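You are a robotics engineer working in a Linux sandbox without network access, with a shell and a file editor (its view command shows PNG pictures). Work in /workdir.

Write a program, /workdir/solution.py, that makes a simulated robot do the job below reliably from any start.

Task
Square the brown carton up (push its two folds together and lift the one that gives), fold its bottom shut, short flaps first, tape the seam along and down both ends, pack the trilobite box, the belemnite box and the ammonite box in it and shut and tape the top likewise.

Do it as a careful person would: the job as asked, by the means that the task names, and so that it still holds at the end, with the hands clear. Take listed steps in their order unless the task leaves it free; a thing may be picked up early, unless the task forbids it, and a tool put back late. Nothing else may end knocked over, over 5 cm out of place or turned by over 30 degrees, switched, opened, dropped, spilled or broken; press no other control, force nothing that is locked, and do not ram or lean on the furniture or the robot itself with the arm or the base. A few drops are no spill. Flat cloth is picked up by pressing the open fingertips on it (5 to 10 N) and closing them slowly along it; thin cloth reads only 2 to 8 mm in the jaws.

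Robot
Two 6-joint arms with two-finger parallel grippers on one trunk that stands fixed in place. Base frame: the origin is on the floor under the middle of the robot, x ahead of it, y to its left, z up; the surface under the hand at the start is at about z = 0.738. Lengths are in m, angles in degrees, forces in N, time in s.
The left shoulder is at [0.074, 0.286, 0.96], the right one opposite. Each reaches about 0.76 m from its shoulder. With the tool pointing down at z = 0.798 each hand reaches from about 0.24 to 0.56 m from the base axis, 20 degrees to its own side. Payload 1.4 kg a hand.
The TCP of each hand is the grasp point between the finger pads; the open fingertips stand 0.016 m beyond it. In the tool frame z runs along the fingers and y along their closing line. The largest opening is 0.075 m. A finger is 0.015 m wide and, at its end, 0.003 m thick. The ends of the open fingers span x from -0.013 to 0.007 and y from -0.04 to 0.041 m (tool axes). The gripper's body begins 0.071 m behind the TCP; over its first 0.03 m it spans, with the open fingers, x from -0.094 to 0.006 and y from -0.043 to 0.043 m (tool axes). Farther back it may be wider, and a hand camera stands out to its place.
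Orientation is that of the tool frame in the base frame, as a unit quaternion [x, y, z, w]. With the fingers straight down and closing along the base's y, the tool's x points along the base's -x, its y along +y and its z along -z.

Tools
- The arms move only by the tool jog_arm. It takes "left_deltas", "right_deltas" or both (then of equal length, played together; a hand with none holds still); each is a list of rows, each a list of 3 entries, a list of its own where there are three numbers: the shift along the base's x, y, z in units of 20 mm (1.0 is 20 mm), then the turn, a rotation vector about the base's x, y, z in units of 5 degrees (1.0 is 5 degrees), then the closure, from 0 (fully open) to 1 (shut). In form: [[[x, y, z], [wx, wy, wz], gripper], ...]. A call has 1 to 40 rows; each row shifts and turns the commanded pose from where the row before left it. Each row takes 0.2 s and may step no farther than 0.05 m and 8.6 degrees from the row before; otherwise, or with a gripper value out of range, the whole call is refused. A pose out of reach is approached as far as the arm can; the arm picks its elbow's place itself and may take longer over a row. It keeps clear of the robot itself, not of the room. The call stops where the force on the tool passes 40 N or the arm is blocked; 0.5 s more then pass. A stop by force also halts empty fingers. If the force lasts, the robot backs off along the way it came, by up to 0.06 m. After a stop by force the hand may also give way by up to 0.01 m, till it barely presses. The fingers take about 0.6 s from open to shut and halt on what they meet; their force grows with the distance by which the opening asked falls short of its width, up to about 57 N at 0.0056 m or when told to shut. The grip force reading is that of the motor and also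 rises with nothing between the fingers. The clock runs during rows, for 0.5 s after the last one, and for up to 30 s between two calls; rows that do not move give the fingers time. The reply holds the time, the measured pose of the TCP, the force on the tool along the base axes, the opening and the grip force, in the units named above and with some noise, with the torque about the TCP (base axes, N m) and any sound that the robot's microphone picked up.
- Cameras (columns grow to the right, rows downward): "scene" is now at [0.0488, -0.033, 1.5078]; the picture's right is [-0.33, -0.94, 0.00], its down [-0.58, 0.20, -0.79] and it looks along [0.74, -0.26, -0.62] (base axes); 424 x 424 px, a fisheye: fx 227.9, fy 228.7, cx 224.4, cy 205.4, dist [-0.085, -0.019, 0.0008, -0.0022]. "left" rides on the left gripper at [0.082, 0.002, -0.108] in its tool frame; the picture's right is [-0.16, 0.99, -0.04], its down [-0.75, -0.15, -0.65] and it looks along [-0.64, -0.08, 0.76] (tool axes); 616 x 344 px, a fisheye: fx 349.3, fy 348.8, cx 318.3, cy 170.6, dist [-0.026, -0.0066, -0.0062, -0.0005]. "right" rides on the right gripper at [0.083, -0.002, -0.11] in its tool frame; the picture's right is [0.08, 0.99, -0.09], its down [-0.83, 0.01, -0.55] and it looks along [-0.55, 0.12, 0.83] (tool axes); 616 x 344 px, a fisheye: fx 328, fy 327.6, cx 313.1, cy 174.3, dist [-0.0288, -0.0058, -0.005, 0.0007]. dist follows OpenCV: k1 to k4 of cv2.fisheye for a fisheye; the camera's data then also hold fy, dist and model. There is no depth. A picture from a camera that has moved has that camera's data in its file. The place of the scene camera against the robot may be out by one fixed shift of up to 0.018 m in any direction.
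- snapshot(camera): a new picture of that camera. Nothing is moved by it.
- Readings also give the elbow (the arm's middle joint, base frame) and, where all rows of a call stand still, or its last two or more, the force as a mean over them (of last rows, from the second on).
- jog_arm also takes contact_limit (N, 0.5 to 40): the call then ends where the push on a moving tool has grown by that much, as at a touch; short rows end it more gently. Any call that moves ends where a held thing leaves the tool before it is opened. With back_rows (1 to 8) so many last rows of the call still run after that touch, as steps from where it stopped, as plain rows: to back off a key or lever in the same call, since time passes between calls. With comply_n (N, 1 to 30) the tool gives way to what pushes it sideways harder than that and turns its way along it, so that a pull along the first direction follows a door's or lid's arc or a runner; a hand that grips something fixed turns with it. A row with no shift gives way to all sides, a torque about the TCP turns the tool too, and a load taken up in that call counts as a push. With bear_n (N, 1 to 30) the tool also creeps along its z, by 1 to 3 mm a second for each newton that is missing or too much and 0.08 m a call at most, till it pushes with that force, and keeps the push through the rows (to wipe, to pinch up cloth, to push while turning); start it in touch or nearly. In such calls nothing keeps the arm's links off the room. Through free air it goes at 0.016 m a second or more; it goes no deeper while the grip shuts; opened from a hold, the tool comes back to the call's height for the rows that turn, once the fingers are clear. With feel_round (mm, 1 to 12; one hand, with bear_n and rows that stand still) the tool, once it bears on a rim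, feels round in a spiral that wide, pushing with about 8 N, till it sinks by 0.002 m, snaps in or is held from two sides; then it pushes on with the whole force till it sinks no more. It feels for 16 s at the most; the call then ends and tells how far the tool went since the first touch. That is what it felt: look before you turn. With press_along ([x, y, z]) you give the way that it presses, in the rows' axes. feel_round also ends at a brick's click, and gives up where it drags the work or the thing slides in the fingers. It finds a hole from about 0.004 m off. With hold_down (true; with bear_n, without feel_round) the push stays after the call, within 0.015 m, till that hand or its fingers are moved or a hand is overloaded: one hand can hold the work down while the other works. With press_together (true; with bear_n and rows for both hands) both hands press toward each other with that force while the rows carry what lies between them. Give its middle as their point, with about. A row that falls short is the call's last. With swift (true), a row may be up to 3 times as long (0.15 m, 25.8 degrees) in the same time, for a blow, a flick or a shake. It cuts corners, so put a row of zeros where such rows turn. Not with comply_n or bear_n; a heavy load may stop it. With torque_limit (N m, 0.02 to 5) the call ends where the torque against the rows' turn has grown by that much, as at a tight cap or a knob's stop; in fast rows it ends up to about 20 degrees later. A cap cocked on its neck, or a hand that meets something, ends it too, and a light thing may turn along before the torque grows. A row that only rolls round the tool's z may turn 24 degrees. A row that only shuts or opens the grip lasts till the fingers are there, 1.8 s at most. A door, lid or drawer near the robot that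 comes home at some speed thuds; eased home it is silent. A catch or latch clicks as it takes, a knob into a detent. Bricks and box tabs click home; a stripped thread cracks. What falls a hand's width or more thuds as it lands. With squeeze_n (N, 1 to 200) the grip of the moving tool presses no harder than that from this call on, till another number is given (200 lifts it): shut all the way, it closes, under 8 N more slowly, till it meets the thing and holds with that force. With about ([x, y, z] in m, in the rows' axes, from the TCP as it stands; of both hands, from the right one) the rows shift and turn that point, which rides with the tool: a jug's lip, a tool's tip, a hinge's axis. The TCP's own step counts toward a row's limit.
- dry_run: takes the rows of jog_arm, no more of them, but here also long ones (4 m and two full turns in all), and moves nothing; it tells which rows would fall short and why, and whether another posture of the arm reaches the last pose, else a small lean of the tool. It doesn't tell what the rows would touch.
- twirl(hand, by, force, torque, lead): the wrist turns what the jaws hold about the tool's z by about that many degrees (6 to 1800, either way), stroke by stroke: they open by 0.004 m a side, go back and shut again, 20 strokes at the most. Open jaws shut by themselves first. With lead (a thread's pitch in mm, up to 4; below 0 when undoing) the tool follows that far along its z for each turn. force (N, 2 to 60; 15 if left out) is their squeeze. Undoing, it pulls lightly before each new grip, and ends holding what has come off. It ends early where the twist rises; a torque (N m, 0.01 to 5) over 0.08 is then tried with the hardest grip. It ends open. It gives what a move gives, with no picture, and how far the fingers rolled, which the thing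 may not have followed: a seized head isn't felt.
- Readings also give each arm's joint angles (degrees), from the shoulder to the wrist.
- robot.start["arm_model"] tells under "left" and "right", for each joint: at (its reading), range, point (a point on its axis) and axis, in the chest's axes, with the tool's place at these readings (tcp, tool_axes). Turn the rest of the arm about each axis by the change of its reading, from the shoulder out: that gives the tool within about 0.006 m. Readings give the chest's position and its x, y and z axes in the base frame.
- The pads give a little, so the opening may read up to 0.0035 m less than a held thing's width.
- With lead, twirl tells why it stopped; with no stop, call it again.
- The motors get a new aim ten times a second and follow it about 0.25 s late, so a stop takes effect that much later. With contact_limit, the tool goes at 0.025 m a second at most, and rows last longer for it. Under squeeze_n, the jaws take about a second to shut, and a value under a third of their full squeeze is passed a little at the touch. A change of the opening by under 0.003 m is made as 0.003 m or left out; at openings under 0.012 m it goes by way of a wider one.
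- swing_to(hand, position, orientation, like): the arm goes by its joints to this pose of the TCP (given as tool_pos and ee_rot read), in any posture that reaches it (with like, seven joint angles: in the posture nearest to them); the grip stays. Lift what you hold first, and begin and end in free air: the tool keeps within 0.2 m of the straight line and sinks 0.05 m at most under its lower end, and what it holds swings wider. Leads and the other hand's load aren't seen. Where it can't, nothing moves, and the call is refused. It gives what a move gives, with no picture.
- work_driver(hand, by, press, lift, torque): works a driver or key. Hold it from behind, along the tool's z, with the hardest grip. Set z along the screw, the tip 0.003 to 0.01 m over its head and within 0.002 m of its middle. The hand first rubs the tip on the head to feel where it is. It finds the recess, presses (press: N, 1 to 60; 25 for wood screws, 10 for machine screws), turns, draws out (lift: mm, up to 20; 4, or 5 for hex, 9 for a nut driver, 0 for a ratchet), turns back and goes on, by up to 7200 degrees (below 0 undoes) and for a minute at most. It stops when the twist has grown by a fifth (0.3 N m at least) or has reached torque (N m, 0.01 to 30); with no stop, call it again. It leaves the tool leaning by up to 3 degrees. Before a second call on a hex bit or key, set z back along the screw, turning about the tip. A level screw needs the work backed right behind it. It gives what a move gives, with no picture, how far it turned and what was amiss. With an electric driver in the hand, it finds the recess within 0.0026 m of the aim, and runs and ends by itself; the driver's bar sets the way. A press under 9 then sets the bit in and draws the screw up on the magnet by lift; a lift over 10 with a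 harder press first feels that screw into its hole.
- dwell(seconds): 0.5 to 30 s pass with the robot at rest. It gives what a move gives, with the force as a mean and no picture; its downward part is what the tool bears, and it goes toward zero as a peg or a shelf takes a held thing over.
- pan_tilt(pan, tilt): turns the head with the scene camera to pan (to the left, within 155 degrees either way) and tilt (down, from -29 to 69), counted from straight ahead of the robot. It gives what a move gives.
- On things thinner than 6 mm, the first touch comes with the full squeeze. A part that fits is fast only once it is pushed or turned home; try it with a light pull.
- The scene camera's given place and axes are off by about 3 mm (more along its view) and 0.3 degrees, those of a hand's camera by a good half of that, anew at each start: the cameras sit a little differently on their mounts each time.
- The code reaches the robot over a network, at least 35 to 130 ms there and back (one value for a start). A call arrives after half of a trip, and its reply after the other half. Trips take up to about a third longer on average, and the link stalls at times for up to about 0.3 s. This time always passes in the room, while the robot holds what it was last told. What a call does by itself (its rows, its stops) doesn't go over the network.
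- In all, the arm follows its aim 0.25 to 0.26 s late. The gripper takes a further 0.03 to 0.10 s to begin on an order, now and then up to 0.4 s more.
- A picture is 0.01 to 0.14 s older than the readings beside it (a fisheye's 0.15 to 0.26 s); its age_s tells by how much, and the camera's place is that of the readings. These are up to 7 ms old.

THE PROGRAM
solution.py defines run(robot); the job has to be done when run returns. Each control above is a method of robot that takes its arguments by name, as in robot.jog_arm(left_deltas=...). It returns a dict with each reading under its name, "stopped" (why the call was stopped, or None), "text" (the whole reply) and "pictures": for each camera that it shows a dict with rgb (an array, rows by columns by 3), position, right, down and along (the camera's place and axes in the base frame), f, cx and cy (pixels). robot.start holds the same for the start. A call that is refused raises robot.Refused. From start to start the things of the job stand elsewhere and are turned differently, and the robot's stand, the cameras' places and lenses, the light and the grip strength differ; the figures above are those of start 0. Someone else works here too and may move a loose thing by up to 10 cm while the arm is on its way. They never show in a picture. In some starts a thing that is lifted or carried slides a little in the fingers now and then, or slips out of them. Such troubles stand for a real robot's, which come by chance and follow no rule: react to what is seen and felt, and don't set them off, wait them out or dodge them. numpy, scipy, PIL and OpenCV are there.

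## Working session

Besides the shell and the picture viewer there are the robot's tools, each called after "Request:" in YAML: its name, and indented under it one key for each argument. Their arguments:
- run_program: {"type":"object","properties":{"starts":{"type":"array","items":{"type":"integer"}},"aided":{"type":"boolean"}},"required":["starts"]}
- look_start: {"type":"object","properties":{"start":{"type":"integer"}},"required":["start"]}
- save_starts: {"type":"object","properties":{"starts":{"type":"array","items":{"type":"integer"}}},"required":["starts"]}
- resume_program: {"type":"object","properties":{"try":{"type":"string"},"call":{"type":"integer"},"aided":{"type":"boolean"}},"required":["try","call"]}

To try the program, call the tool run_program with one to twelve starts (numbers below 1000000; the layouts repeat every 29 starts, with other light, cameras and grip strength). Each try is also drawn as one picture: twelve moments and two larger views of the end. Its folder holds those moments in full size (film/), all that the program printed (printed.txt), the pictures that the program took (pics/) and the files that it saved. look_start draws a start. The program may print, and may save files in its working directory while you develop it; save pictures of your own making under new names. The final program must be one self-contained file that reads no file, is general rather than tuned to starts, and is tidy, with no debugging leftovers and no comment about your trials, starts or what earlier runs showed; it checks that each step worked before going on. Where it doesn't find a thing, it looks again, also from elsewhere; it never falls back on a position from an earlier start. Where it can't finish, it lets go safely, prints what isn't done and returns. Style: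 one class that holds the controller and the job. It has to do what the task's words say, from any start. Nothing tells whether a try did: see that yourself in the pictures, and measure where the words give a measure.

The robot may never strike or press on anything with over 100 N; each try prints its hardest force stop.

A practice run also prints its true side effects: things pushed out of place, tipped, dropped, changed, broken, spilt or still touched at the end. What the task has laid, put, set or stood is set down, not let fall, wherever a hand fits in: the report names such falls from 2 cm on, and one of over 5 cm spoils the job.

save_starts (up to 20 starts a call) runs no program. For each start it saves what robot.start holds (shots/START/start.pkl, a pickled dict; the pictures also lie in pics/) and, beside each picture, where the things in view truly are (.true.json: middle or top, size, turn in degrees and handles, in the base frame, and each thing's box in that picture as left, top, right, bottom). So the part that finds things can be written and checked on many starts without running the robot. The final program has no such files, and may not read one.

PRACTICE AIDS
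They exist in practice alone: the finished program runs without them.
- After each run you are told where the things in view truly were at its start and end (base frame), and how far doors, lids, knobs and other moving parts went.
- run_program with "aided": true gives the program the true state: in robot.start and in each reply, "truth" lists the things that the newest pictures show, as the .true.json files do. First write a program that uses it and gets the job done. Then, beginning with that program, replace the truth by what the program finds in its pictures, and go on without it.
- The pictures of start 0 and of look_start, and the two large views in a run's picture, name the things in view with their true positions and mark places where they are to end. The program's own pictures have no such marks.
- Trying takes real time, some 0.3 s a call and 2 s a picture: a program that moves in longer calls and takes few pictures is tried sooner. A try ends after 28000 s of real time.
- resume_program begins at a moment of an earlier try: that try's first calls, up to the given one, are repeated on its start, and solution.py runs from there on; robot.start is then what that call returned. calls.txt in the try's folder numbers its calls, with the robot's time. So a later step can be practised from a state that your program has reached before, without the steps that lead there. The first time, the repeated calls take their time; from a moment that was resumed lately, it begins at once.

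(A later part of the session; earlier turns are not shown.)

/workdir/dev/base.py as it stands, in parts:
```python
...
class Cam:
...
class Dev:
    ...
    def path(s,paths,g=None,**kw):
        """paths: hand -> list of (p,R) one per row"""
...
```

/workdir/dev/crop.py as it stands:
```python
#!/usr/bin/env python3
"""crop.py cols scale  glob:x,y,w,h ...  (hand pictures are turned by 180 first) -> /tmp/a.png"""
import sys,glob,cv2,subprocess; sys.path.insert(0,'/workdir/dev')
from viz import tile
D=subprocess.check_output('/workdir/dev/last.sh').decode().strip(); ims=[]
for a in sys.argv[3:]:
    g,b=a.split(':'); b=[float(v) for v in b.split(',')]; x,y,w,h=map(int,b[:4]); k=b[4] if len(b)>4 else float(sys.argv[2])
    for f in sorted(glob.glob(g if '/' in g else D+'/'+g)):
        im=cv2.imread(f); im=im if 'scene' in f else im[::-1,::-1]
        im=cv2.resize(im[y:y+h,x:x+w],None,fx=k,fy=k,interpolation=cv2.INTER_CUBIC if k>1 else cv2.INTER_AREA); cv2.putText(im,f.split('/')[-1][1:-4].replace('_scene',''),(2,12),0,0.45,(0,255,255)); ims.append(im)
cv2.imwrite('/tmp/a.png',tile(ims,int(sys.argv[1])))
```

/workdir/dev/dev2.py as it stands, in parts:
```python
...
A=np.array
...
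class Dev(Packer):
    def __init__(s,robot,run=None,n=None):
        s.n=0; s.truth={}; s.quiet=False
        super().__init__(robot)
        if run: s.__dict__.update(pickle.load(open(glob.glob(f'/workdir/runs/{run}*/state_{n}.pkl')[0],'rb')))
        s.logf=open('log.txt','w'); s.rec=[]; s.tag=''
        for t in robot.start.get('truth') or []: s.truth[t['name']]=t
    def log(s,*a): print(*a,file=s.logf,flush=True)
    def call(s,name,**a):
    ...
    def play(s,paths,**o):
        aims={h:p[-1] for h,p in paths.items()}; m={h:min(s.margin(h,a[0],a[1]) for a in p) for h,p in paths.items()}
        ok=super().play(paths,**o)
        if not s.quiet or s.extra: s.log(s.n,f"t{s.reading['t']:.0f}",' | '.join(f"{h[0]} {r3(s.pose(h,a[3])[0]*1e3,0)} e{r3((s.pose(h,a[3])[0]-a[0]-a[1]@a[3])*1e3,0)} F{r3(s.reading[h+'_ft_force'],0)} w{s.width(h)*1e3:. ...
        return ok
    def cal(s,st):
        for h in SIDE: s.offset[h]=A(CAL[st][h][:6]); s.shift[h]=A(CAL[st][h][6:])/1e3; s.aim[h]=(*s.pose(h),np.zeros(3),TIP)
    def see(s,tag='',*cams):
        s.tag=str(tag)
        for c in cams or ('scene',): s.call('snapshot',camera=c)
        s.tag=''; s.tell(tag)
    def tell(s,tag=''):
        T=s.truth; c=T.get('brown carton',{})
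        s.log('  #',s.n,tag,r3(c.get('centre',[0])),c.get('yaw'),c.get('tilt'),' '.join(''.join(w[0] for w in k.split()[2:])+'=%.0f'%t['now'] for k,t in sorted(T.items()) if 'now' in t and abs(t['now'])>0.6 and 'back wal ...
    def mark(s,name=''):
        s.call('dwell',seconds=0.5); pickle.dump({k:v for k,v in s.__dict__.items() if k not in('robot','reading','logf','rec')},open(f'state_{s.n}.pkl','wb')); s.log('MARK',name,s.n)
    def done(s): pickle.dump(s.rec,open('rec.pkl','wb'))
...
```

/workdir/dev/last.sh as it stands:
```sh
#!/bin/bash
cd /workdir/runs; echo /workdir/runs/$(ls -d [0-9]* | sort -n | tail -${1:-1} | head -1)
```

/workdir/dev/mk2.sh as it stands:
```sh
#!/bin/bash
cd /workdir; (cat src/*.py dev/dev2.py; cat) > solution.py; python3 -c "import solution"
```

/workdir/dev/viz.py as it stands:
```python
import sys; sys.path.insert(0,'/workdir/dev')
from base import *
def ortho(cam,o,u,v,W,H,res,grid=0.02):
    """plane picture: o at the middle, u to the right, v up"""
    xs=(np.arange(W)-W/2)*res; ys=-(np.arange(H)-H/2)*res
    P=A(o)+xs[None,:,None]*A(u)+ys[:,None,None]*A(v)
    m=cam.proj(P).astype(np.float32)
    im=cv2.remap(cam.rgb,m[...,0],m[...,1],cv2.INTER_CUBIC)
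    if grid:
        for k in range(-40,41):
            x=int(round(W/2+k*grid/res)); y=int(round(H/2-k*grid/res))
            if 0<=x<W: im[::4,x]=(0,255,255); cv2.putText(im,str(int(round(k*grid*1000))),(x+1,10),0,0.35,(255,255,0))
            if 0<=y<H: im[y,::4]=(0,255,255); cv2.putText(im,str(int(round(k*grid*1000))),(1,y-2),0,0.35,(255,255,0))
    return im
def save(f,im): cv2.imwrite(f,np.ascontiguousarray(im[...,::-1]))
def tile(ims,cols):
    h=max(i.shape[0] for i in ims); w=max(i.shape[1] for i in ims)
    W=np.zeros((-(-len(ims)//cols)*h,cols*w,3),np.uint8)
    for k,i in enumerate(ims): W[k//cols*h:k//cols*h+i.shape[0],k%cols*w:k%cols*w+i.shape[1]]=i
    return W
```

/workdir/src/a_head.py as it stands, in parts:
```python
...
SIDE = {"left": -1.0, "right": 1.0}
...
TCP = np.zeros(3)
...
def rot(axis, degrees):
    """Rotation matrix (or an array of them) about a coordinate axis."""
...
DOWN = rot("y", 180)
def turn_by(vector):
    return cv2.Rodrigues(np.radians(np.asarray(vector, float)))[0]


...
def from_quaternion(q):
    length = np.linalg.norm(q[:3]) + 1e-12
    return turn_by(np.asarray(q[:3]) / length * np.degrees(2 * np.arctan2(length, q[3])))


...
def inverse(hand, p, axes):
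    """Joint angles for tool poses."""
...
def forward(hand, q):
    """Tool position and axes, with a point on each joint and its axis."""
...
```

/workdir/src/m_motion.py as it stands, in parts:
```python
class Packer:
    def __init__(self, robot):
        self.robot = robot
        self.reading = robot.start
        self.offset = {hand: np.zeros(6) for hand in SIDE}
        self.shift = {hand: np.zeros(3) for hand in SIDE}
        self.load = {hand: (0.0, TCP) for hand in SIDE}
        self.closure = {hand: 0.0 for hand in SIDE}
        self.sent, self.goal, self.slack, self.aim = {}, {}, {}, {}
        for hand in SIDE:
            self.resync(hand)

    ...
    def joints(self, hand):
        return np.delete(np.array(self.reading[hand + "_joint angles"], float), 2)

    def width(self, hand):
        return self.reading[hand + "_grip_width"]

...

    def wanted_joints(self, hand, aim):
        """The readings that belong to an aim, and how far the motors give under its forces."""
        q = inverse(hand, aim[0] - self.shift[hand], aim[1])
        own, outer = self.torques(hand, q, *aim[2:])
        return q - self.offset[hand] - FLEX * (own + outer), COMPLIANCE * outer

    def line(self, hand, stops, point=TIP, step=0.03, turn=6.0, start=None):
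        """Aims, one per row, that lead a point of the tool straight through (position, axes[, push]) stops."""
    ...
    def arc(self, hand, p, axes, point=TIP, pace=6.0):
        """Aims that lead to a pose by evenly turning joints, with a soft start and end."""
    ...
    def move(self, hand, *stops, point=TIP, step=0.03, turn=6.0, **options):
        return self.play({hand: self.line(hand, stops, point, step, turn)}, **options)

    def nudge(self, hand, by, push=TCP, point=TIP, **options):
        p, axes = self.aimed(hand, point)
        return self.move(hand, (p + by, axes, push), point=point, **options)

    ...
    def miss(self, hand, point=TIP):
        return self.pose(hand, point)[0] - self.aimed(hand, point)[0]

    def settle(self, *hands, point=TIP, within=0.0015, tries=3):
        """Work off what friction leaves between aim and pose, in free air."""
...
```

```bash
cd /workdir && dev/lg; dev/crop.py 8 2 'v*left*:280,180,90,90' 'v*right*:260,170,90,90'
```

```text
  # 2  [0.332,-0.206,0.745] -66.0 0 lw=2
0.743
4 t6 l [284,-100,772] e[-2,3,19] F[0,1,2] w0 | r [432,-435,773] e[-2,1,10] F[0,1,2] w0 left hand out of reach, :row 2 (row 2: the arm would meet the robot's body; short by 
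5 t7 l [285,-102,773] e[-7,14,26] F[1,0,2] w0 | r [429,-434,758] e[-3,-1,9] F[0,0,1] w0 left hand out of reach, :row 1 (row 1: the arm would meet the robot's body; short by 
6 t8 l [285,-102,773] e[-7,14,28] F[0,0,2] w0 | r [430,-432,753] e[-2,0,4] F[0,0,2] w0 left hand out of reach, :row 1 (row 1: the arm would meet the robot's body; short by 
7 t9 l [285,-102,773] e[-7,14,28] F[0,0,2] w0 | r [423,-418,749] e[-7,7,0] F[1,-2,1] w0 left hand out of reach, :row 1 (row 1: the arm would meet the robot's body; short by 
  # 9 touch [0.329,-0.193,0.745] -66.0 0 lw=2
10 t9 l [285,-102,773] e[-7,14,28] F[0,0,2] w0 | r [410,-402,751] e[-20,23,-10] F[4,-4,-3] w0 left hand out of reach, :row 1 (row 1: the arm would meet the robot's body; short by 
  # 10 up [0.322,-0.176,0.745] -69.0 0 lw=2
11 t10 l [287,-105,773] e[-5,11,28] F[0,2,2] w0 | r [399,-394,757] e[-31,31,-12] F[5,-6,-1] w0 left hand out of reach, :row 1 (row 1: the arm would meet the robot's body; short by 
  # 13 hard [0.317,-0.166,0.746] -72.0 1 lw=2
14 t11 l [287,-105,772] e[-5,11,27] F[0,2,2] w0 | r [396,-392,760] e[-34,33,11] F[-1,-4,-2] w0 left hand out of reach, :row 1 (row 1: the arm would meet the robot's body; short by 
15 t12 l [287,-105,772] e[1,-1,19] F[-1,1,2] w0 | r [401,-392,763] e[-33,44,9] F[-2,-1,-1] w0 left hand out of reach, :row 1 (row 1: the arm would meet the robot's body; short by 
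  # 16  [0.318,-0.166,0.748] -72.0 2 lw=2
17 t13 l [287,-105,772] e[4,-46,19] F[-1,2,1] w0 | r [398,-394,775] e[2,11,12] F[5,-1,-1] w0 left hand out of reach, :row 1 (row 1: the arm would meet the robot's body; short by 
18 t14 l [287,-105,772] e[0,-33,25] F[-1,2,1] w0 | r [400,-396,772] e[5,6,25] F[4,-3,-2] w0 left hand out of reach, :row 1 (row 1: the arm would meet the robot's body; short by 
19 t14 l [287,-105,772] e[0,-33,27] F[-1,2,1] w0 | r [400,-399,769] e[6,3,22] F[4,-2,-2] w0 left hand out of reach, :row 1 (row 1: the arm would meet the robot's body; short by 
20 t15 l [287,-105,772] e[0,-33,27] F[-1,3,2] w0 | r [399,-396,771] e[7,-2,24] F[4,-2,-2] w0 left hand out of reach, :row 1 (row 1: the arm would meet the robot's body; short by 
  # 22 touch [0.316,-0.164,0.745] -73.0 0 lw=2
23 t16 l [287,-105,772] e[0,-33,27] F[-1,2,2] w0 | r [390,-383,775] e[-2,11,16] F[3,-3,-2] w0 left hand out of reach, :row 1 (row 1: the arm would meet the robot's body; short by 
  # 23 up [0.316,-0.164,0.745] -73.0 0 lw=2
24 t17 l [287,-105,772] e[0,-33,27] F[-1,2,1] w0 | r [375,-361,781] e[-17,33,14] F[2,-2,-3] w0 left hand out of reach, :row 1 (row 1: the arm would meet the robot's body; short by 
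  # 26 hard [0.316,-0.164,0.745] -73.0 0 lw=2
27 t18 l [287,-105,772] e[0,-33,27] F[-2,3,2] w0 | r [371,-358,781] e[-21,36,34] F[3,-2,-2] w0 left hand out of reach, :row 1 (row 1: the arm would meet the robot's body; short by 
28 t18 l [287,-105,772] e[4,-46,19] F[-2,2,2] w0 | r [374,-360,779] e[-22,46,27] F[2,0,-1] w0 left hand out of reach, :row 1 (row 1: the arm would meet the robot's body; short by 
  # 29  [0.316,-0.164,0.745] -73.0 0 lw=2
30 t20 l [287,-68,758] e[4,-11,5] F[-2,1,0] w0 | r [391,-408,760] e[2,-3,-3] F[4,-2,-2] w0 left hand out of reach, :row 6 (row 6: the arm would meet the robot's body; short by 
31 t21 l [286,-67,757] e[-2,3,10] F[-3,1,0] w0 | r [390,-408,756] e[1,-7,5] F[2,-2,0] w0 left hand out of reach, :row 1 (row 1: the arm would meet the robot's body; short by 
32 t22 l [285,-66,756] e[-2,4,11] F[-2,2,0] w0 | r [389,-406,754] e[1,-5,3] F[-1,2,1] w0 left hand out of reach, :row 1 (row 1: the arm would meet the robot's body; short by 
33 t22 l [285,-66,756] e[-2,4,11] F[-2,2,0] w0 | r [383,-394,751] e[-3,-1,0] F[0,-1,1] w0 left hand out of reach, :row 1 (row 1: the arm would meet the robot's body; short by 
  # 35 touch [0.312,-0.161,0.745] -74.0 0 lw=2
36 t23 l [286,-67,757] e[-1,3,12] F[-3,2,1] w0 | r [371,-378,754] e[-15,15,-8] F[1,-3,1] w0 left hand out of reach, :row 1 (row 1: the arm would meet the robot's body; short by 
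  # 36 up [0.296,-0.144,0.745] -83.0 0 lw=2
37 t26 l [347,-183,861] e[60,-114,116] F[-2,3,0] w0 | r [312,-263,845] e[-74,131,74] F[2,-1,-2] w0 
  # 39 hard [0.293,-0.141,0.745] -85.0 0 lw=2
MARK  40
```

View /tmp/a.png

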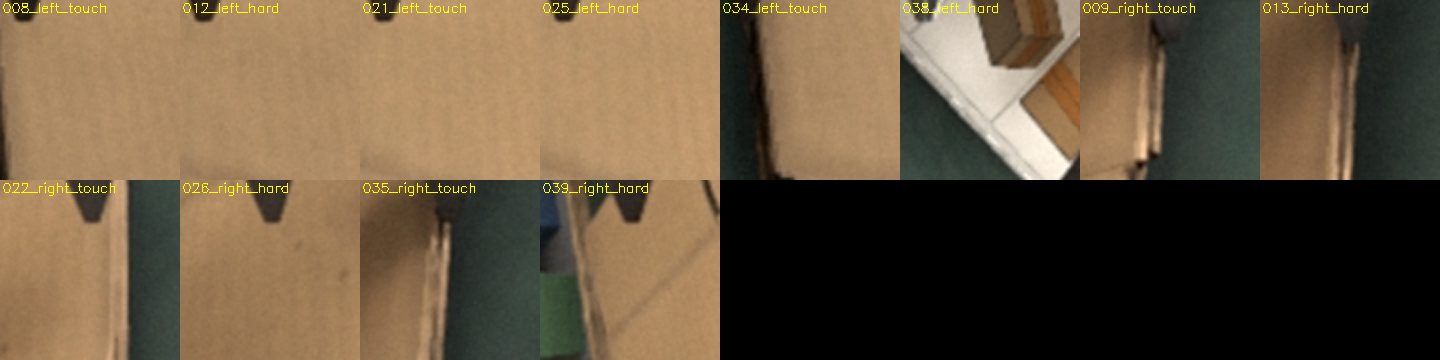

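```bash
cd /workdir && cat > /tmp/t.py <<'EOF'
import sys; sys.path.insert(0,'/workdir/dev')
from viz import *
R={r['n']:r for r in pickle.load(open('runs/007_start1/rec.pkl','rb'))}
ims=[]
for n,ax,off in ((6,0,0),(9,1,0),(12,1,0)):
    r=R[n]; c=Cam(r['pic']); p=A(r['last']['right_tool_pos']); M=Rot.from_quat(r['last']['right_ee_rot']).as_matrix()
    im=ortho(c,p-0.08*M[:,2],M[:,ax],-M[:,2],480 if ax==0 else 360,440,0.0005); ims.append(np.clip(im.astype(float)**.7*5.2,0,255).astype(np.uint8))
save('/tmp/a.png',tile(ims,3))
EOF
python3 /tmp/t.py
```

```text
(no output)
```

View /tmp/a.png

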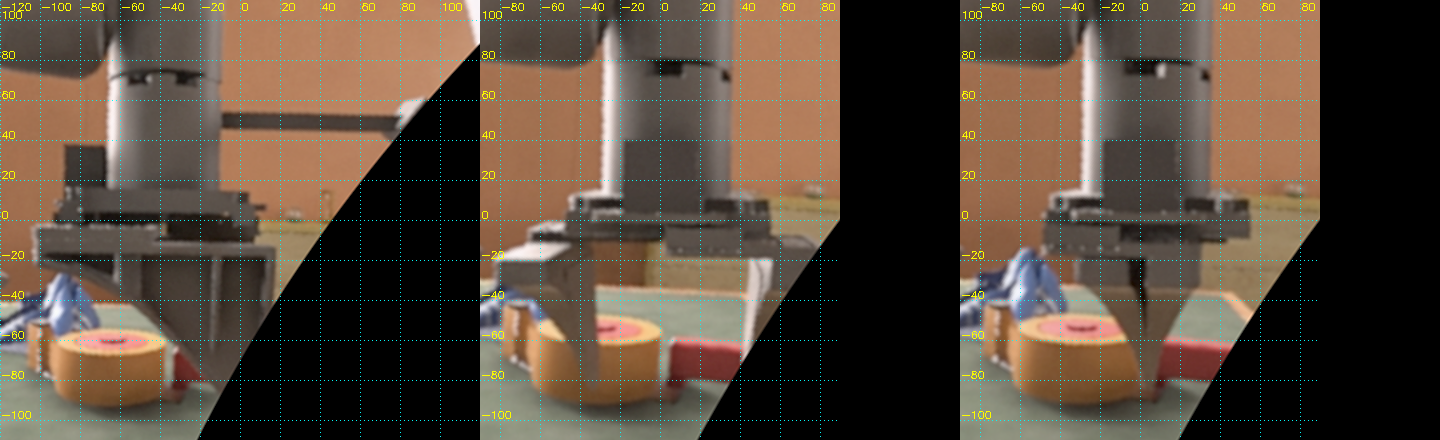

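```bash
cd /workdir && cat >> src/a_head.py <<'EOF'
# Balls (x, y, z, radius in mm, tool axes) that fill a finger and the rest of a hand.
FINGER_BALLS = np.array([[-9, 1, 12, 3], [3, 1, 12, 3], [-22, 3, -5, 6], [1, 3, -5, 6], [-38, 7, -25, 10],
                         [-20, 7, -25, 10], [-2, 7, -25, 10], [-52, 11, -43, 13], [-28, 11, -43, 13],
                         [-4, 11, -43, 13], [-83, 12, -56, 12]]) / 1000
HAND_BALLS = np.array([[x, y, -76, 15] for x in (-81, -44, -7) for y in (-31, 0, 31)]
                      + [[-44, 0, z, 31] for z in (-110, -140, -170)]
                      + [[10, 0, -120, 12], [45, 0, -120, 12], [85, -8, -120, 21], [85, 8, -120, 21]]) / 1000
STAND = (np.array([0.0, 0.0, 0.828]), np.eye(3), np.array([0.175, 0.46, 0.028]))


def arm_balls(hand, q, opening=0.0):
    """Centres and radii of balls that fill the hand and the forearm."""
    p, axes, points, hinges = forward(hand, q)
    finger = FINGER_BALLS + [0, opening / 2, 0, 0]
    balls = np.vstack([finger, finger * [1, -1, 1, 1], HAND_BALLS])
    arm = [points[4] - SIDE[hand] * hinges[4] * 0.06] + [points[3] + (points[2] - points[3]) * k for k in (0, 0.25, 0.5, 0.75, 1)]
    return np.vstack([p + balls[:, :3] @ axes.T, arm]), np.r_[balls[:, 3], [0.04] * 6]


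def box_distance(points, box):
    centre, axes, half = box
    d = np.abs((points - centre) @ axes) - half
    return np.linalg.norm(np.maximum(d, 0), axis=-1) + np.minimum(d.max(-1), 0)


EOF
python3 - <<'EOF'
s=open('/workdir/src/m_motion.py').read()
s=s.replace("        self.sent, self.goal,","        self.obstacles = {\"stand\": STAND}\n        self.sent, self.goal,")
s=s.replace("    def wanted_joints(",'''    def gaps(self, hand, p, axes, point=TCP, opening=0.0, other=None):
        """Room between the arm in this pose and each obstacle, the other arm among them."""
        q = inverse(hand, p - axes @ point - self.shift[hand], axes)
        centres, radii = arm_balls(hand, q, opening)
        centres += self.shift[hand]
        room = {name: (box_distance(centres, box) - radii).min() for name, box in self.obstacles.items()}
        mate = "left" if hand == "right" else "right"
        other = other or self.aim[mate]
        theirs, sizes = arm_balls(mate, inverse(mate, other[0] - self.shift[mate], other[1]), self.width(mate))
        room["arm"] = (np.linalg.norm(centres[:, None] - theirs - self.shift[mate], axis=-1) - radii[:, None] - sizes).min()
        return room

    def wanted_joints(''')
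open('/workdir/src/m_motion.py','w').write(s)
s=open('/workdir/dev/dev2.py').read()
s=s.replace("        ok=super().play(paths,**o)\n","""        for k,t in s.truth.items():
            if 'centre' in t and 'size' in t and 'brown' not in k and not(k=='red tape gun' and s.load['right'][0]) and k not in s.ignore: s.obstacles[k]=(A(t['centre']),rot('z',t['yaw']),A(t['size'])/2)
            else: s.obstacles.pop(k,0)
        warn={}; N=max(map(len,paths.values()))
        for i in list(range(0,N,2))+[N-1]:
            now={h:p[min(i,len(p)-1)] for h,p in paths.items()}
            for h,a in now.items():
                for k,g in s.gaps(h,a[0],a[1],opening=(1-s.closure[h])*.075,other=now.get('left' if h=='right' else 'right')).items():
                    if g<.004: warn[h[0]+':'+k]=min(warn.get(h[0]+':'+k,9),round(g*1e3))
        ok=super().play(paths,**o)
        if warn: s.extra+=' NEAR '+str(warn)
""")
s=s.replace("        return ok\n","        if not ok and s.strict and 'contact_limit' not in o: s.see('fail','scene',*paths); s.done(); raise RuntimeError('stopped')\n        return ok\n")
s=s.replace("s.quiet=False\n        super","s.quiet=False; s.strict=True; s.ignore=set()\n        super")
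open('/workdir/dev/dev2.py','w').write(s)
EOF
cat > dev/fake.py <<'EOF'
#!/usr/bin/env python3
"""fake.py start|runNNN : plays solution.py on a perfect kinematic robot, prints warnings"""
import sys,os,json,pickle,glob,numpy as np; sys.path.insert(0,'/workdir'); os.makedirs('/tmp/fake',exist_ok=True); os.chdir('/tmp/fake')
import solution as S
from scipy.spatial.transform import Rotation as Rot
class Fake:
    Refused=ValueError
    def __init__(s,run):
        rec=pickle.load(open(glob.glob(f'/workdir/runs/{run}*/rec.pkl')[0],'rb')); n=int(sys.argv[2]) if len(sys.argv)>2 else 0
        e=([x for x in rec if x['n']<=n] or rec[:1])[-1]; s.r=dict(e['reading'],truth=list(e['truth'].values()),stopped=None); s.pic=e['pic']; s.start=dict(s.r)
        s.c={h:(np.array(s.r[h+'_tool_pos']),S.from_quaternion(s.r[h+'_ee_rot'])) for h in S.SIDE}
        if n: s.c=pickle.load(open(glob.glob(f'/workdir/runs/{run}*/state_{n}.pkl')[0],'rb'))['sent']
    def jog_arm(s,**a):
        for h in S.SIDE:
            for d,w,g in a.get(h+'_deltas',[]):
                p,R=s.c[h]; s.c[h]=p,R=p+np.array(d)*.02,S.turn_by(np.array(w)*5)@R
                s.r.update({h+'_tool_pos':p,h+'_ee_rot':Rot.from_matrix(R).as_quat(),h+'_joint angles':np.insert(S.inverse(h,p,R),2,0),h+'_grip_width':.075*(1-g)})
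        return dict(s.r)
    def snapshot(s,camera): return dict(pictures={camera:s.pic})
    def __getattr__(s,k): return lambda **a: dict(s.r)
S.Packer.miss=lambda *a,**k:np.zeros(3)
S.run(Fake(sys.argv[1]))
for l in open('log.txt'):
    if 'NEAR' in l or 'MARGIN' in l or l.startswith('!'): print(__import__('re').sub(r' [eF]\[[^]]*\]','',l.rstrip())[:230])
EOF
chmod +x dev/fake.py
dev/mk2.sh <<'EOF'
def run(robot):
    d=Dev(robot); d.cal(5); l,r='left','right'; d.ignore={'carton leaflet'}
    d.call('pan_tilt',pan=-30,tilt=58); d.see()
    T=d.truth['brown carton']['foot_top_z'][0]; d.log(T)
    for i,(tl,tr,zr) in enumerate([(35,30,.006),(35,30,.004),(28,30,.0075)]):
        d.quiet=True
        C=d.truth['brown carton']; Rc=rot('z',C['yaw']+90); s=-Rc[:,1]; f=Rc[:,0]
        L=A(C['centre'])-0.1*s+.02*f; L[2]=T
        RL=Rc@rot('x',-tl)@rot('y',8)@DOWN; RR=Rc@rot('x',tr)@rot('y',-8)@DOWN
        d.closure={l:1,r:1}
        def both(kl,zl,kr,zr,F=0,P=0,step=.004): return d.play({l:d.line(l,[(L+kl*s+zl*Z,RL,F*s-P*Z)],step=step),r:d.line(r,[(L+(.34-kr)*s+zr*Z,RR,-F*s)],step=step)})
        if i==0: d.play({l:d.arc(l,L-.012*s+.05*Z,RL),r:d.arc(r,L+.352*s+.05*Z,RR)})
        both(-.012,.01,-.012,.02,step=.01)
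        both(.001,.004,-.008,zr); d.settle(l,r,within=.001); d.quiet=False
        both(.001,.002,-.008,zr,0,8)
        if i==0: d.mark()
        both(.001,.002,.0,zr,5,8); d.see('touch',l,r)
        if np.linalg.norm(d.miss(r))>.015: break
        both(.001,.002,.0,zr+.012,10,8); d.tell('up')
        if np.linalg.norm(d.miss(r))>.02: break
        both(.001,.002,.0,zr+.02,22,8); d.see('hard',l,r)
        if d.truth['brown carton left wall']['now']>3 or np.linalg.norm(d.miss(r))>.04: break
        d.quiet=True
        both(.001,.002,.0,zr,6,5); both(-.012,.01,-.012,zr+.005); d.see()
    d.mark(); d.done()
EOF
dev/fake.py 020
```

```text
4 t1 l [297,-92,744] w0 q[49,40,120,-15,72,76] | r [449,-426,753] w0 q[-25,69,51,78,64,-52]  NEAR {'l:belemnite box': -5}
5 t1 l [309,-107,740] w0 q[49,43,115,-13,73,77] | r [448,-419,739] w0 q[-25,70,54,75,64,-51]  NEAR {'l:belemnite box': -9}
6 t1 l [283,-55,690] w0 q[49,46,119,-8,78,74] | r [448,-419,739] w0 q[-25,70,54,75,64,-51]  NEAR {'l:belemnite box': -10}
8 t1 l [324,-106,737] w0 q[50,43,115,-16,78,76] | r [428,-384,765] w0 q[-23,66,59,80,60,-48]  NEAR {'l:belemnite box': -10}
11 t1 l [346,-135,767] w0 q[50,42,114,-22,78,78] | r [417,-360,786] w0 q[-22,65,59,85,56,-47]  NEAR {'l:belemnite box': -10}
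12 t1 l [387,-190,856] w0 q[50,40,110,-36,78,80] | r [417,-317,780] w0 q[-19,68,61,85,48,-44]  NEAR {'l:belemnite box': -10}
15 t1 l [317,-109,735] w0 q[49,44,116,-17,75,76] | r [427,-388,751] w0 q[-23,68,57,79,61,-49]  NEAR {'l:belemnite box': -10}
16 t1 l [301,-92,757] w0 q[48,38,120,-14,72,75] | r [454,-433,746] w0 q[-25,70,50,77,65,-52]  NEAR {'l:belemnite box': -10}
18 t1 l [301,-92,757] w0 q[48,38,120,-14,72,75] | r [455,-434,773] w0 q[-25,67,49,80,65,-52]  NEAR {'l:belemnite box': -5}
19 t1 l [309,-107,740] w0 q[49,43,115,-13,73,77] | r [447,-422,737] w0 q[-25,70,54,75,65,-51]  NEAR {'l:belemnite box': -9}
20 t1 l [283,-55,690] w0 q[49,46,119,-8,78,74] | r [447,-422,737] w0 q[-25,70,54,75,65,-51]  NEAR {'l:belemnite box': -10}
21 t1 l [324,-106,737] w0 q[50,43,115,-16,78,76] | r [428,-384,763] w0 q[-23,66,59,79,60,-48]  NEAR {'l:belemnite box': -10}
24 t1 l [346,-135,767] w0 q[50,42,114,-22,78,78] | r [416,-360,784] w0 q[-22,65,59,85,56,-47]  NEAR {'l:belemnite box': -10}
25 t1 l [387,-190,856] w0 q[50,40,110,-36,78,80] | r [416,-316,779] w0 q[-19,68,61,85,48,-44]  NEAR {'l:belemnite box': -10}
28 t1 l [317,-109,735] w0 q[49,44,116,-17,75,76] | r [427,-388,749] w0 q[-23,68,57,79,61,-49]  NEAR {'l:belemnite box': -10}
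29 t1 l [301,-92,757] w0 q[48,38,120,-14,72,75] | r [454,-433,744] w0 q[-25,70,50,77,65,-52]  NEAR {'l:belemnite box': -10}
31 t1 l [304,-94,746] w0 q[50,41,111,-1,75,75] | r [455,-434,773] w0 q[-25,67,49,80,65,-52]  NEAR {'l:belemnite box': -2}
32 t1 l [310,-106,740] w0 q[50,43,108,0,76,76] | r [450,-424,748] w0 q[-25,68,54,75,65,-51]  NEAR {'l:belemnite box': -3}
33 t1 l [285,-57,694] w0 q[50,47,111,4,80,74] | r [450,-424,748] w0 q[-25,68,54,75,65,-51]  NEAR {'l:belemnite box': -3}
34 t1 l [323,-114,742] w0 q[50,44,108,-4,78,76] | r [428,-384,767] w0 q[-23,66,59,80,60,-48]  NEAR {'l:belemnite box': -3}
37 t1 l [345,-145,771] w0 q[50,43,106,-10,78,78] | r [418,-361,787] w0 q[-22,65,59,85,56,-47]  NEAR {'l:belemnite box': -3}
38 t1 l [387,-207,862] w0 q[51,41,102,-26,77,81] | r [418,-317,781] w0 q[-19,68,61,85,48,-44]  NEAR {'l:belemnite box': -3}
41 t1 l [320,-113,736] w0 q[50,45,108,-5,76,76] | r [427,-388,753] w0 q[-23,68,57,79,61,-49]  NEAR {'l:belemnite box': -3}
42 t1 l [301,-92,757] w0 q[49,39,113,-1,74,75] | r [454,-433,748] w0 q[-25,70,50,77,65,-52]  NEAR {'l:belemnite box': -4}
```

```bash
cd /workdir && sed -i 's/^FRICTION = .*/FRICTION = np.array([0.45, 1.1, 0.75, 0.75, 0.8, 0.6])/' src/a_head.py && python3 - <<'EOF'
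s=open('/workdir/dev/dev2.py').read()
s=s.replace("        ok=super().play(paths,**o)\n","""        pre={h:(s.joints(h),s.goal[h].copy()) for h in paths}
        ok=super().play(paths,**o)
        if ok:
            with open('fric.txt','a') as ff:
                for h in paths: print(int(SIDE[h]),N,s.load[h][0],np.linalg.norm(s.aim[h][2]).round(1),*np.r_[s.joints(h)-pre[h][0],s.goal[h]-pre[h][1],s.slack[h],s.joints(h)-s.goal[h]].round(2),file=ff)
""")
open('/workdir/dev/dev2.py','w').write(s)
s=open('/workdir/dev/fake.py').read()
a=s.index("for l in open")
s=s[:a]+"""import re; last=None
for l in open('log.txt'):
    k=re.findall(r"'(\\w:[^']*)'|(MARGIN)",l)
    if l.startswith('!'): print(l.rstrip())
    elif k and k!=last: print(re.sub(r' [eF]\\[[^]]*\\]','',l.rstrip())[:230])
    if not l.startswith(' '): last=k
"""
open('/workdir/dev/fake.py','w').write(s)
EOF
dev/mk2.sh <<'EOF'
def run(robot):
    d=Dev(robot); d.cal(17); l,r='left','right'; d.ignore={'carton leaflet'}
    d.call('pan_tilt',pan=-20,tilt=58); d.see()
    T=0.747; d.closure={l:1,r:1}
    for i,(lean,z) in enumerate([(28,.0065),(34,.006),(22,.0075)]):
        C=d.truth['brown carton']; Rc=rot('z',C['yaw']+90); s=-Rc[:,1]; f=Rc[:,0]
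        L=A(C['centre'])-0.1*s; L[2]=T
        RL=Rc@rot('y',-lean)@rot('x',-4)@rot('z',-90)@DOWN; RR=Rc@rot('x',27)@DOWN
        pl=L+.10*s-.115*f; pr=L+.34*s-.035*f; d.quiet=True
        d.play({l:d.arc(l,pl-.008*f+.04*Z,RL),r:d.arc(r,pr+.012*s+.05*Z,RR)})
        d.play({l:d.line(l,[(pl-.008*f+z*Z,RL)],step=.008),r:d.line(r,[(pr+.012*s+.003*Z,RR)],step=.008)}); d.settle(l,r,within=.001); d.quiet=False
        d.move(l,(pl+.01*f+z*Z,RL),step=.003); d.see('touch',l)
        d.move(l,(pl+.012*f+.004*Z,RL),(pl+.012*f+.004*Z,RL,-14*Z),step=.002); d.see('press',l)
        C=d.truth['brown carton']; Rc=rot('z',C['yaw']+90); s=-Rc[:,1]; f=Rc[:,0]; L=A(C['centre'])-0.1*s; L[2]=T
        arcp=lambda th:L+(.2+.14*np.cos(np.radians(th)))*s+(.14*np.sin(np.radians(th))-.002)*Z-.035*f
        d.move(r,(arcp(2),RR,-2*s),step=.003); d.tell('rt')
        for th in (10,25,45):
            d.move(r,(arcp(th),RR,-2*s+Z),step=.005); d.see(th,l,r)
            if d.truth['brown carton left wall']['now']<3: break
        else: break
        d.quiet=True; d.move(r,(arcp(2)+.012*s,RR),step=.01); d.nudge(l,0*Z); d.nudge(l,.01*Z-.015*f); d.see()
    d.mark(); d.done()
EOF
dev/fake.py 018
```

```text
4 t1 l [276,-145,743] w0 q[72,57,77,32,112,-32] | r [317,-410,744] w0 q[-37,40,112,39,64,-30]  NEAR {'r:red tape gun': -2}
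9 t1 r [325,-387,756] w0 q[-34,36,114,39,62,-27]  NEAR {'r:red tape gun': -2}
17 t1 l [277,-152,794] w0 q[74,50,81,31,118,-31] | r [323,-420,804] w0 q[-37,31,109,50,66,-30]  NEAR {'l:stand': -2}
18 t1 l [275,-145,743] w0 q[74,56,82,26,118,-31] | r [314,-413,742] w0 q[-37,40,112,39,66,-30]  NEAR {'l:stand': -3, 'r:red tape gun': -2}
19 t1 l [298,-151,746] w0 q[71,58,78,27,116,-35]  NEAR {'l:stand': 0}
23 t1 r [325,-387,756] w0 q[-34,36,114,39,62,-27]  NEAR {'r:red tape gun': -2}
29 t1 l [281,-148,767] w0 q[74,54,81,29,118,-32]  NEAR {'l:stand': 3}
32 t1 l [278,-144,741] w0 q[70,58,72,39,105,-32] | r [314,-413,742] w0 q[-37,40,112,39,66,-30]  NEAR {'r:red tape gun': -2}
37 t1 r [325,-387,756] w0 q[-34,36,114,39,62,-27]  NEAR {'r:red tape gun': -2}
```

Request:
run_program:
  starts: [17]
  aided: true

```text
start 17: the program crashed; ended at 44 s after 41 calls; force stops 0; side effects: none; picture: runs/021_start17/film.png
truly, at the start (base frame, m): brown carton middle [0.4, -0.171, 0.749], turned -100.0 degrees; trilobite box middle [0.297, 0.035, 0.773], turned 91.0 degrees; brown carton inside top [0.361, -0.163, 0.821], turned -100.0 degrees; belemnite box middle [0.461, 0.043, 0.773], turned -99.0 degrees; ammonite box middle [0.377, 0.035, 0.773], turned 169.0 degrees; brown carton front bottom flap middle [0.32, -0.156, 0.749], turned to 0.0 degrees (shut 90.0, open 0.0); brown carton left bottom flap middle [0.329, -0.127, 0.755], turned to 0.0 degrees (shut 90.0, open 0.0); brown carton back bottom flap middle [0.295, -0.294, 0.758], turned to 0.0 degrees (shut 90.0, open 0.0); brown carton left wall middle [0.405, -0.141, 0.755], turned to 2.0 degrees (shut 90.0, open 0.0); brown carton back wall middle [0.375, -0.308, 0.758], turned to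 178.0 degrees (shut 90.0, open 0.0); brown carton front top flap middle [0.48, -0.185, 0.749], turned to 0.0 degrees (shut 90.0, open 0.0); brown carton left top flap middle [0.481, -0.155, 0.755], turned to 0.0 degrees (shut 90.0, open 0.0); brown carton back top flap middle [0.455, -0.323, 0.758], turned to 0.0 degrees (shut 90.0, open 0.0); loan board middle [0.377, 0.035, 0.753], turned 90.0 degrees; carton leaflet middle [0.721, -0.25, 0.88], turned -82.0 degrees; red tape gun middle [0.407, -0.552, 0.776], turned -6.0 degrees
truly, at the end (base frame, m): brown carton middle [0.444, -0.163, 0.749], turned -116.0 degrees; trilobite box middle [0.297, 0.035, 0.773], turned 91.0 degrees; brown carton inside top [0.409, -0.145, 0.821], turned -116.0 degrees; belemnite box middle [0.461, 0.043, 0.773], turned -99.0 degrees; ammonite box middle [0.377, 0.035, 0.773], turned 169.0 degrees; brown carton front bottom flap middle [0.371, -0.127, 0.749], turned to -0.0 degrees (shut 90.0, open 0.0); brown carton left bottom flap middle [0.388, -0.102, 0.755], turned to 0.0 degrees (shut 90.0, open 0.0); brown carton right bottom flap middle [0.3, -0.281, 0.752], turned to -0.0 degrees (shut 90.0, open 0.0); brown carton right wall middle [0.37, -0.316, 0.752], turned to 2.0 degrees (shut 90.0, open 0.0); brown carton back bottom flap middle [0.31, -0.253, 0.758], turned to 0.1 degrees (shut 90.0, open 0.0); brown carton back wall middle [0.383, -0.288, 0.758], turned to 178.0 degrees (shut 90.0, open 0.0); brown carton left wall middle [0.458, -0.136, 0.756], turned to 2.0 degrees (shut 90.0, open 0.0); loan board middle [0.377, 0.035, 0.753], turned 90.0 degrees; brown carton back top flap middle [0.456, -0.324, 0.758], turned to 0.1 degrees (shut 90.0, open 0.0); brown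 carton left top flap middle [0.527, -0.17, 0.755], turned to 0.0 degrees (shut 90.0, open 0.0); brown carton front top flap middle [0.518, -0.198, 0.749], turned to -0.0 degrees (shut 90.0, open 0.0)
truly, parts that move: brown carton front bottom flap turns from 90 (shut) to 0 (open) degrees: 0 at the start, 0 to 0 on the way, -0 at the end; brown carton left bottom flap turns from 90 (shut) to 0 (open) degrees: 0 at the start, 0 to 0 on the way, 0 at the end; brown carton back bottom flap turns from 90 (shut) to 0 (open) degrees: 0 at the start, 0 to 0.1 on the way, 0.1 at the end; brown carton left wall turns from 90 (shut) to 0 (open) degrees: 2 at the start, 2 to 2 on the way, 2 at the end; brown carton back wall turns from 90 (shut) to 0 (open) degrees: 178 at the start, 178 to 178 on the way, 178 at the end; brown carton front top flap turns from 90 (shut) to 0 (open) degrees: 0 at the start, 0 to 0 on the way, -0 at the end; brown carton left top flap turns from 90 (shut) to 0 (open) degrees: 0 at the start, 0 to 0 on the way, 0 at the end; brown carton back top flap turns from 90 (shut) to 0 (open) degrees: 0 at the start, 0 to 0.1 on the way, 0.1 at the end
Traceback (most recent call last):
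  File "solution.py", line 378, in run
    d.play({l:d.line(l,[(pl-.008*f+z*Z,RL)],step=.008),r:d.line(r,[(pr+.012*s+.003*Z,RR)],step=.008)}); d.settle(l,r,within=.001); d.quiet=False
    ~~~~~~^^^^^^^^^^^^^^^^^^^^^^^^^^^^^^^^^^^^^^^^^^^^^^^^^^^^^^^^^^^^^^^^^^^^^^^^^^^^^^^^^^^^^^^^^^^^
  File "solution.py", line 326, in play
    if not ok and s.strict and 'contact_limit' not in o: s.see('fail','scene',*paths); s.done(); raise RuntimeError('stopped')
                                                                                                 ^^^^^^^^^^^^^^^^^^^^^^^^^^^^^
RuntimeError: stopped
```

```bash
cd /workdir && dev/lg; dev/crop.py 8 1.5 'v*left*:260,160,120,120' 'v*right*:240,150,120,120'
```

```text
  # 2  [0.4,-0.171,0.749] -100.0 0 lw=2
4 t8 l [275,-153,756] e[-4,-3,3] F[-1,0,2] w0 | r [319,-412,750] e[-3,1,0] F[0,-1,5] w0  NEAR {'r:red tape gun': -2}
5 t9 l [275,-152,754] e[-4,-3,0] F[-3,-2,5] w0 | r [320,-411,750] e[-2,2,0] F[-4,2,3] w0  NEAR {'r:red tape gun': -2}
6 t10 l [276,-153,755] e[-3,-3,1] F[-4,-4,5] w0 | r [320,-412,750] e[-2,1,0] F[-3,3,3] w0  NEAR {'r:red tape gun': -2}
7 t11 l [283,-148,754] e[4,1,1] F[-4,5,3] w0 | r [321,-411,751] e[-1,2,1] F[0,-4,1] w0  NEAR {'r:red tape gun': -2}
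8 t13 l [295,-151,754] e[-1,2,1] F[-2,6,2] w0 
  # 9 touch [0.415,-0.173,0.749] -106.0 0 lw=2
10 t15 l [294,-149,750] e[-5,4,-1] F[-2,-1,20] w0 
  # 11 press [0.415,-0.173,0.749] -107.0 0 lw=2
12 t17 r [311,-383,751] e[0,10,1] F[1,-3,0] w0  NEAR {'r:red tape gun': -2}
  # 12 rt [0.423,-0.166,0.749] -110.0 0 lw=2
13 t18 r [313,-379,774] e[1,12,5] F[0,0,-2] w0 
  # 15 10 [0.424,-0.163,0.749] -110.0 0 lw=2
16 t20 r [307,-403,751] e[-1,1,1] F[-1,2,2] w0  NEAR {'r:red tape gun': -2}
  # 19  [0.424,-0.163,0.749] -110.0 0 lw=2
21 t26 l [309,-118,753] e[1,3,0] F[0,0,3] w0 | r [302,-387,750] e[-3,1,0] F[0,-1,2] w0  NEAR {'r:red tape gun': -2}
22 t27 l [307,-120,754] e[-2,1,1] F[-2,5,4] w0 | r [305,-386,750] e[0,2,0] F[-2,1,2] w0  NEAR {'r:red tape gun': -2}
23 t28 l [309,-119,754] e[1,2,1] F[-4,7,5] w0 | r [307,-390,751] e[2,-2,1] F[3,-3,0] w0  NEAR {'r:red tape gun': -2}
24 t29 l [307,-120,753] e[-1,1,0] F[-3,5,5] w0 | r [307,-388,751] e[2,0,1] F[2,-3,1] w0  NEAR {'r:red tape gun': -2}
25 t30 l [324,-126,754] e[-1,1,1] F[-3,5,2] w0 
  # 26 touch [0.437,-0.167,0.749] -115.0 0 lw=2
27 t32 l [322,-122,749] e[-5,6,-2] F[-2,0,21] w0 
  # 28 press [0.437,-0.167,0.749] -115.0 0 lw=2
29 t35 r [303,-364,751] e[-1,6,1] F[0,-4,-1] w0  NEAR {'r:red tape gun': -1}
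  # 29 rt [0.442,-0.163,0.749] -117.0 0 lw=2
30 t36 r [306,-363,771] e[1,5,2] F[-1,-2,-3] w0 
  # 32 10 [0.443,-0.162,0.755] -116.0 3 lw=2
33 t38 r [297,-379,751] e[-1,1,1] F[-1,2,1] w0  NEAR {'r:stand': 0, 'r:red tape gun': 2}
  # 36  [0.444,-0.163,0.749] -116.0 0 lw=2
38 t43 l [334,-109,755] e[0,0,0] F[0,0,2] w0 | r [298,-372,755] e[-4,2,5] F[-1,0,2] w0 right hand out of reach,:row 6 (row 6: the arm would meet the robot's body; short by  NEAR {'r:stand': 0, 'r:red tape gun': 2}
  # 41 fail [0.444,-0.163,0.749] -116.0 0 lw=2
  File "solution.py", line 326, in play
    if not ok and s.strict and 'contact_limit' not in o: s.see('fail','scene',*paths); s.done(); raise RuntimeError('stopped')
                                                                                                 ^^^^^^^^^^^^^^^^^^^^^^^^^^^^^
RuntimeError: stopped
```

View /tmp/a.png

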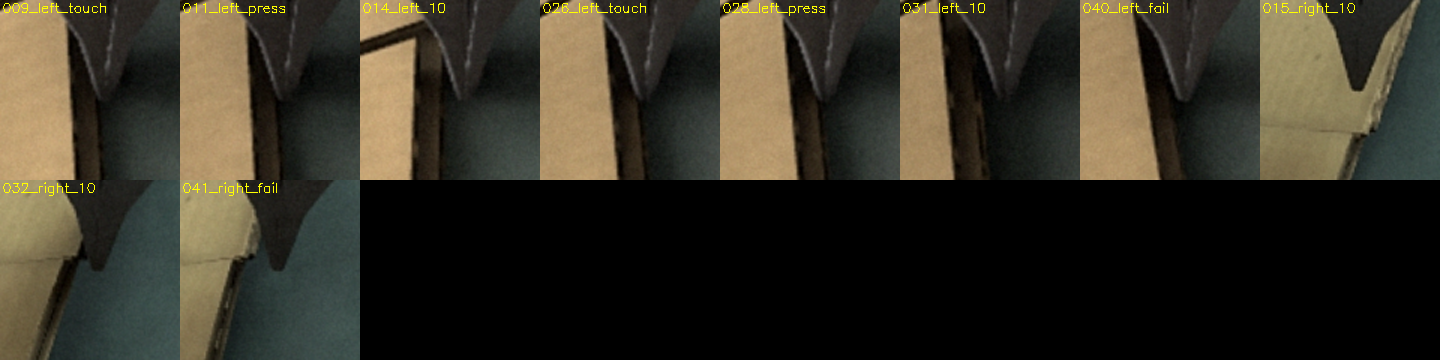

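```bash
cd /workdir && dev/mk2.sh <<'EOF'
def run(robot):
    d=Dev(robot); d.cal(17); l,r='left','right'; d.ignore={'carton leaflet'}
    d.call('pan_tilt',pan=-20,tilt=58); d.see()
    T=0.747; d.closure={l:1,r:1}
    C=d.truth['brown carton']; Rc=rot('z',C['yaw']+90); s=-Rc[:,1]; f=Rc[:,0]
    L=A(C['centre'])-0.1*s; L[2]=T
    RL=rot('z',-52)@rot('y',-25)@DOWN; RR=Rc@rot('x',22)@DOWN
    pl=L+.12*s+.01*Z; pr=lambda a:L+.338*s+(.045+.058*np.cos(np.radians(a)))*f+(.004+.058*np.sin(np.radians(a)))*Z; d.quiet=True
    d.play({l:d.arc(l,pl+.04*Z,RL),r:d.arc(r,pr(0)+.012*s+.05*Z,RR)})
    d.play({l:d.line(l,[(pl,RL),(pl,RL,-18*Z)],step=.008),r:d.line(r,[(pr(0)+.012*s,RR)],step=.008)}); d.settle(r); d.quiet=False
    d.mark()
    d.move(r,(pr(0),RR),(pr(0),RR,-4*s),step=.003); d.see('rt',r)
    for a in (15,40,70):
        d.move(r,(pr(a),RR,-4*s+.5*Z),step=.004); d.see(a,r)
        if np.linalg.norm(d.miss(r))>.02: break
    d.mark()
    d.move(r,(pr(a),RR),(pr(a)+.02*s,RR),step=.004); d.see('off',r,'scene'); d.call('dwell',seconds=5); d.see('later',r)
    d.mark(); d.done()
EOF
dev/fake.py 018
```

```text
(no output)
```

Request:
run_program:
  starts: [17]
  aided: true

```text
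start 17: the program ran to its end; ended at 27 s after 19 calls; force stops 0; side effects: loan left is still touched; picture: runs/022_start17/film.png
truly, at the start (base frame, m): brown carton middle [0.4, -0.171, 0.749], turned -100.0 degrees; trilobite box middle [0.297, 0.035, 0.773], turned 91.0 degrees; brown carton inside top [0.361, -0.163, 0.821], turned -100.0 degrees; belemnite box middle [0.461, 0.043, 0.773], turned -99.0 degrees; ammonite box middle [0.377, 0.035, 0.773], turned 169.0 degrees; brown carton front bottom flap middle [0.32, -0.156, 0.749], turned to 0.0 degrees (shut 90.0, open 0.0); brown carton left bottom flap middle [0.329, -0.127, 0.755], turned to 0.0 degrees (shut 90.0, open 0.0); brown carton back bottom flap middle [0.295, -0.294, 0.758], turned to 0.0 degrees (shut 90.0, open 0.0); brown carton left wall middle [0.405, -0.141, 0.755], turned to 2.0 degrees (shut 90.0, open 0.0); brown carton back wall middle [0.375, -0.308, 0.758], turned to 178.0 degrees (shut 90.0, open 0.0); brown carton front top flap middle [0.48, -0.185, 0.749], turned to 0.0 degrees (shut 90.0, open 0.0); brown carton left top flap middle [0.481, -0.155, 0.755], turned to 0.0 degrees (shut 90.0, open 0.0); brown carton back top flap middle [0.455, -0.323, 0.758], turned to 0.0 degrees (shut 90.0, open 0.0); loan board middle [0.377, 0.035, 0.753], turned 90.0 degrees; carton leaflet middle [0.721, -0.25, 0.88], turned -82.0 degrees; red tape gun middle [0.407, -0.552, 0.776], turned -6.0 degrees
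truly, at the end (base frame, m): brown carton middle [0.392, -0.185, 0.749], turned -100.0 degrees; trilobite box middle [0.297, 0.035, 0.773], turned 91.0 degrees; brown carton inside top [0.353, -0.178, 0.821], turned -100.0 degrees; belemnite box middle [0.461, 0.043, 0.773], turned -99.0 degrees; ammonite box middle [0.377, 0.035, 0.773], turned 169.0 degrees; brown carton left wall middle [0.397, -0.155, 0.755], turned to 2.0 degrees (shut 90.0, open 0.0); brown carton left bottom flap middle [0.321, -0.142, 0.755], turned to 0.0 degrees (shut 90.0, open 0.0); brown carton front bottom flap middle [0.312, -0.171, 0.749], turned to 0.0 degrees (shut 90.0, open 0.0); brown carton left top flap middle [0.474, -0.168, 0.755], turned to 0.0 degrees (shut 90.0, open 0.0); brown carton front top flap middle [0.473, -0.198, 0.749], turned to 0.0 degrees (shut 90.0, open 0.0); brown carton right top flap middle [0.441, -0.365, 0.752], turned to -0.1 degrees (shut 90.0, open 0.0); red tape gun middle [0.407, -0.552, 0.776], turned -6.0 degrees; brown carton back top flap middle [0.449, -0.336, 0.758], turned to 0.5 degrees (shut 90.0, open 0.0); brown carton right wall middle [0.364, -0.353, 0.752], turned to 2.0 degrees (shut 90.0, open 0.0); brown carton back wall middle [0.369, -0.323, 0.758], turned to 178.0 degrees (shut 90.0, open 0.0); brown carton back bottom flap middle [0.289, -0.309, 0.758], turned to 0.0 degrees (shut 90.0, open 0.0)
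truly, parts that move: brown carton front bottom flap turns from 90 (shut) to 0 (open) degrees: 0 at the start, 0 to 0 on the way, 0 at the end; brown carton left bottom flap turns from 90 (shut) to 0 (open) degrees: 0 at the start, 0 to 0 on the way, 0 at the end; brown carton back bottom flap turns from 90 (shut) to 0 (open) degrees: 0 at the start, 0 to 0 on the way, 0 at the end; brown carton left wall turns from 90 (shut) to 0 (open) degrees: 2 at the start, 2 to 2 on the way, 2 at the end; brown carton back wall turns from 90 (shut) to 0 (open) degrees: 178 at the start, 178 to 178 on the way, 178 at the end; brown carton front top flap turns from 90 (shut) to 0 (open) degrees: 0 at the start, 0 to 0 on the way, 0 at the end; brown carton left top flap turns from 90 (shut) to 0 (open) degrees: 0 at the start, 0 to 0 on the way, 0 at the end; brown carton back top flap turns from 90 (shut) to 0 (open) degrees: 0 at the start, 0 to 0.6 on the way, 0.5 at the end
```

```bash
cd /workdir && dev/lg; dev/crop.py 6 1 'v*right*:130,90,250,250'
```

```text
  # 2  [0.4,-0.171,0.749] -100.0 0 lw=2
MARK  8
9 t15 r [457,-431,759] e[-3,-7,8] F[4,-10,5] w0 
  # 10 rt [0.392,-0.185,0.749] -100.0 0 lw=2
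11 t17 r [455,-396,767] e[-3,27,1] F[4,-2,-3] w0 
  # 12 15 [0.392,-0.185,0.749] -100.0 0 lw=2
MARK  13
14 t20 r [452,-443,767] e[-2,-1,1] F[-5,4,1] w0 
  # 16 off [0.392,-0.185,0.749] -100.0 0 lw=2
  # 18 later [0.392,-0.185,0.749] -100.0 0 lw=2
MARK  19
```

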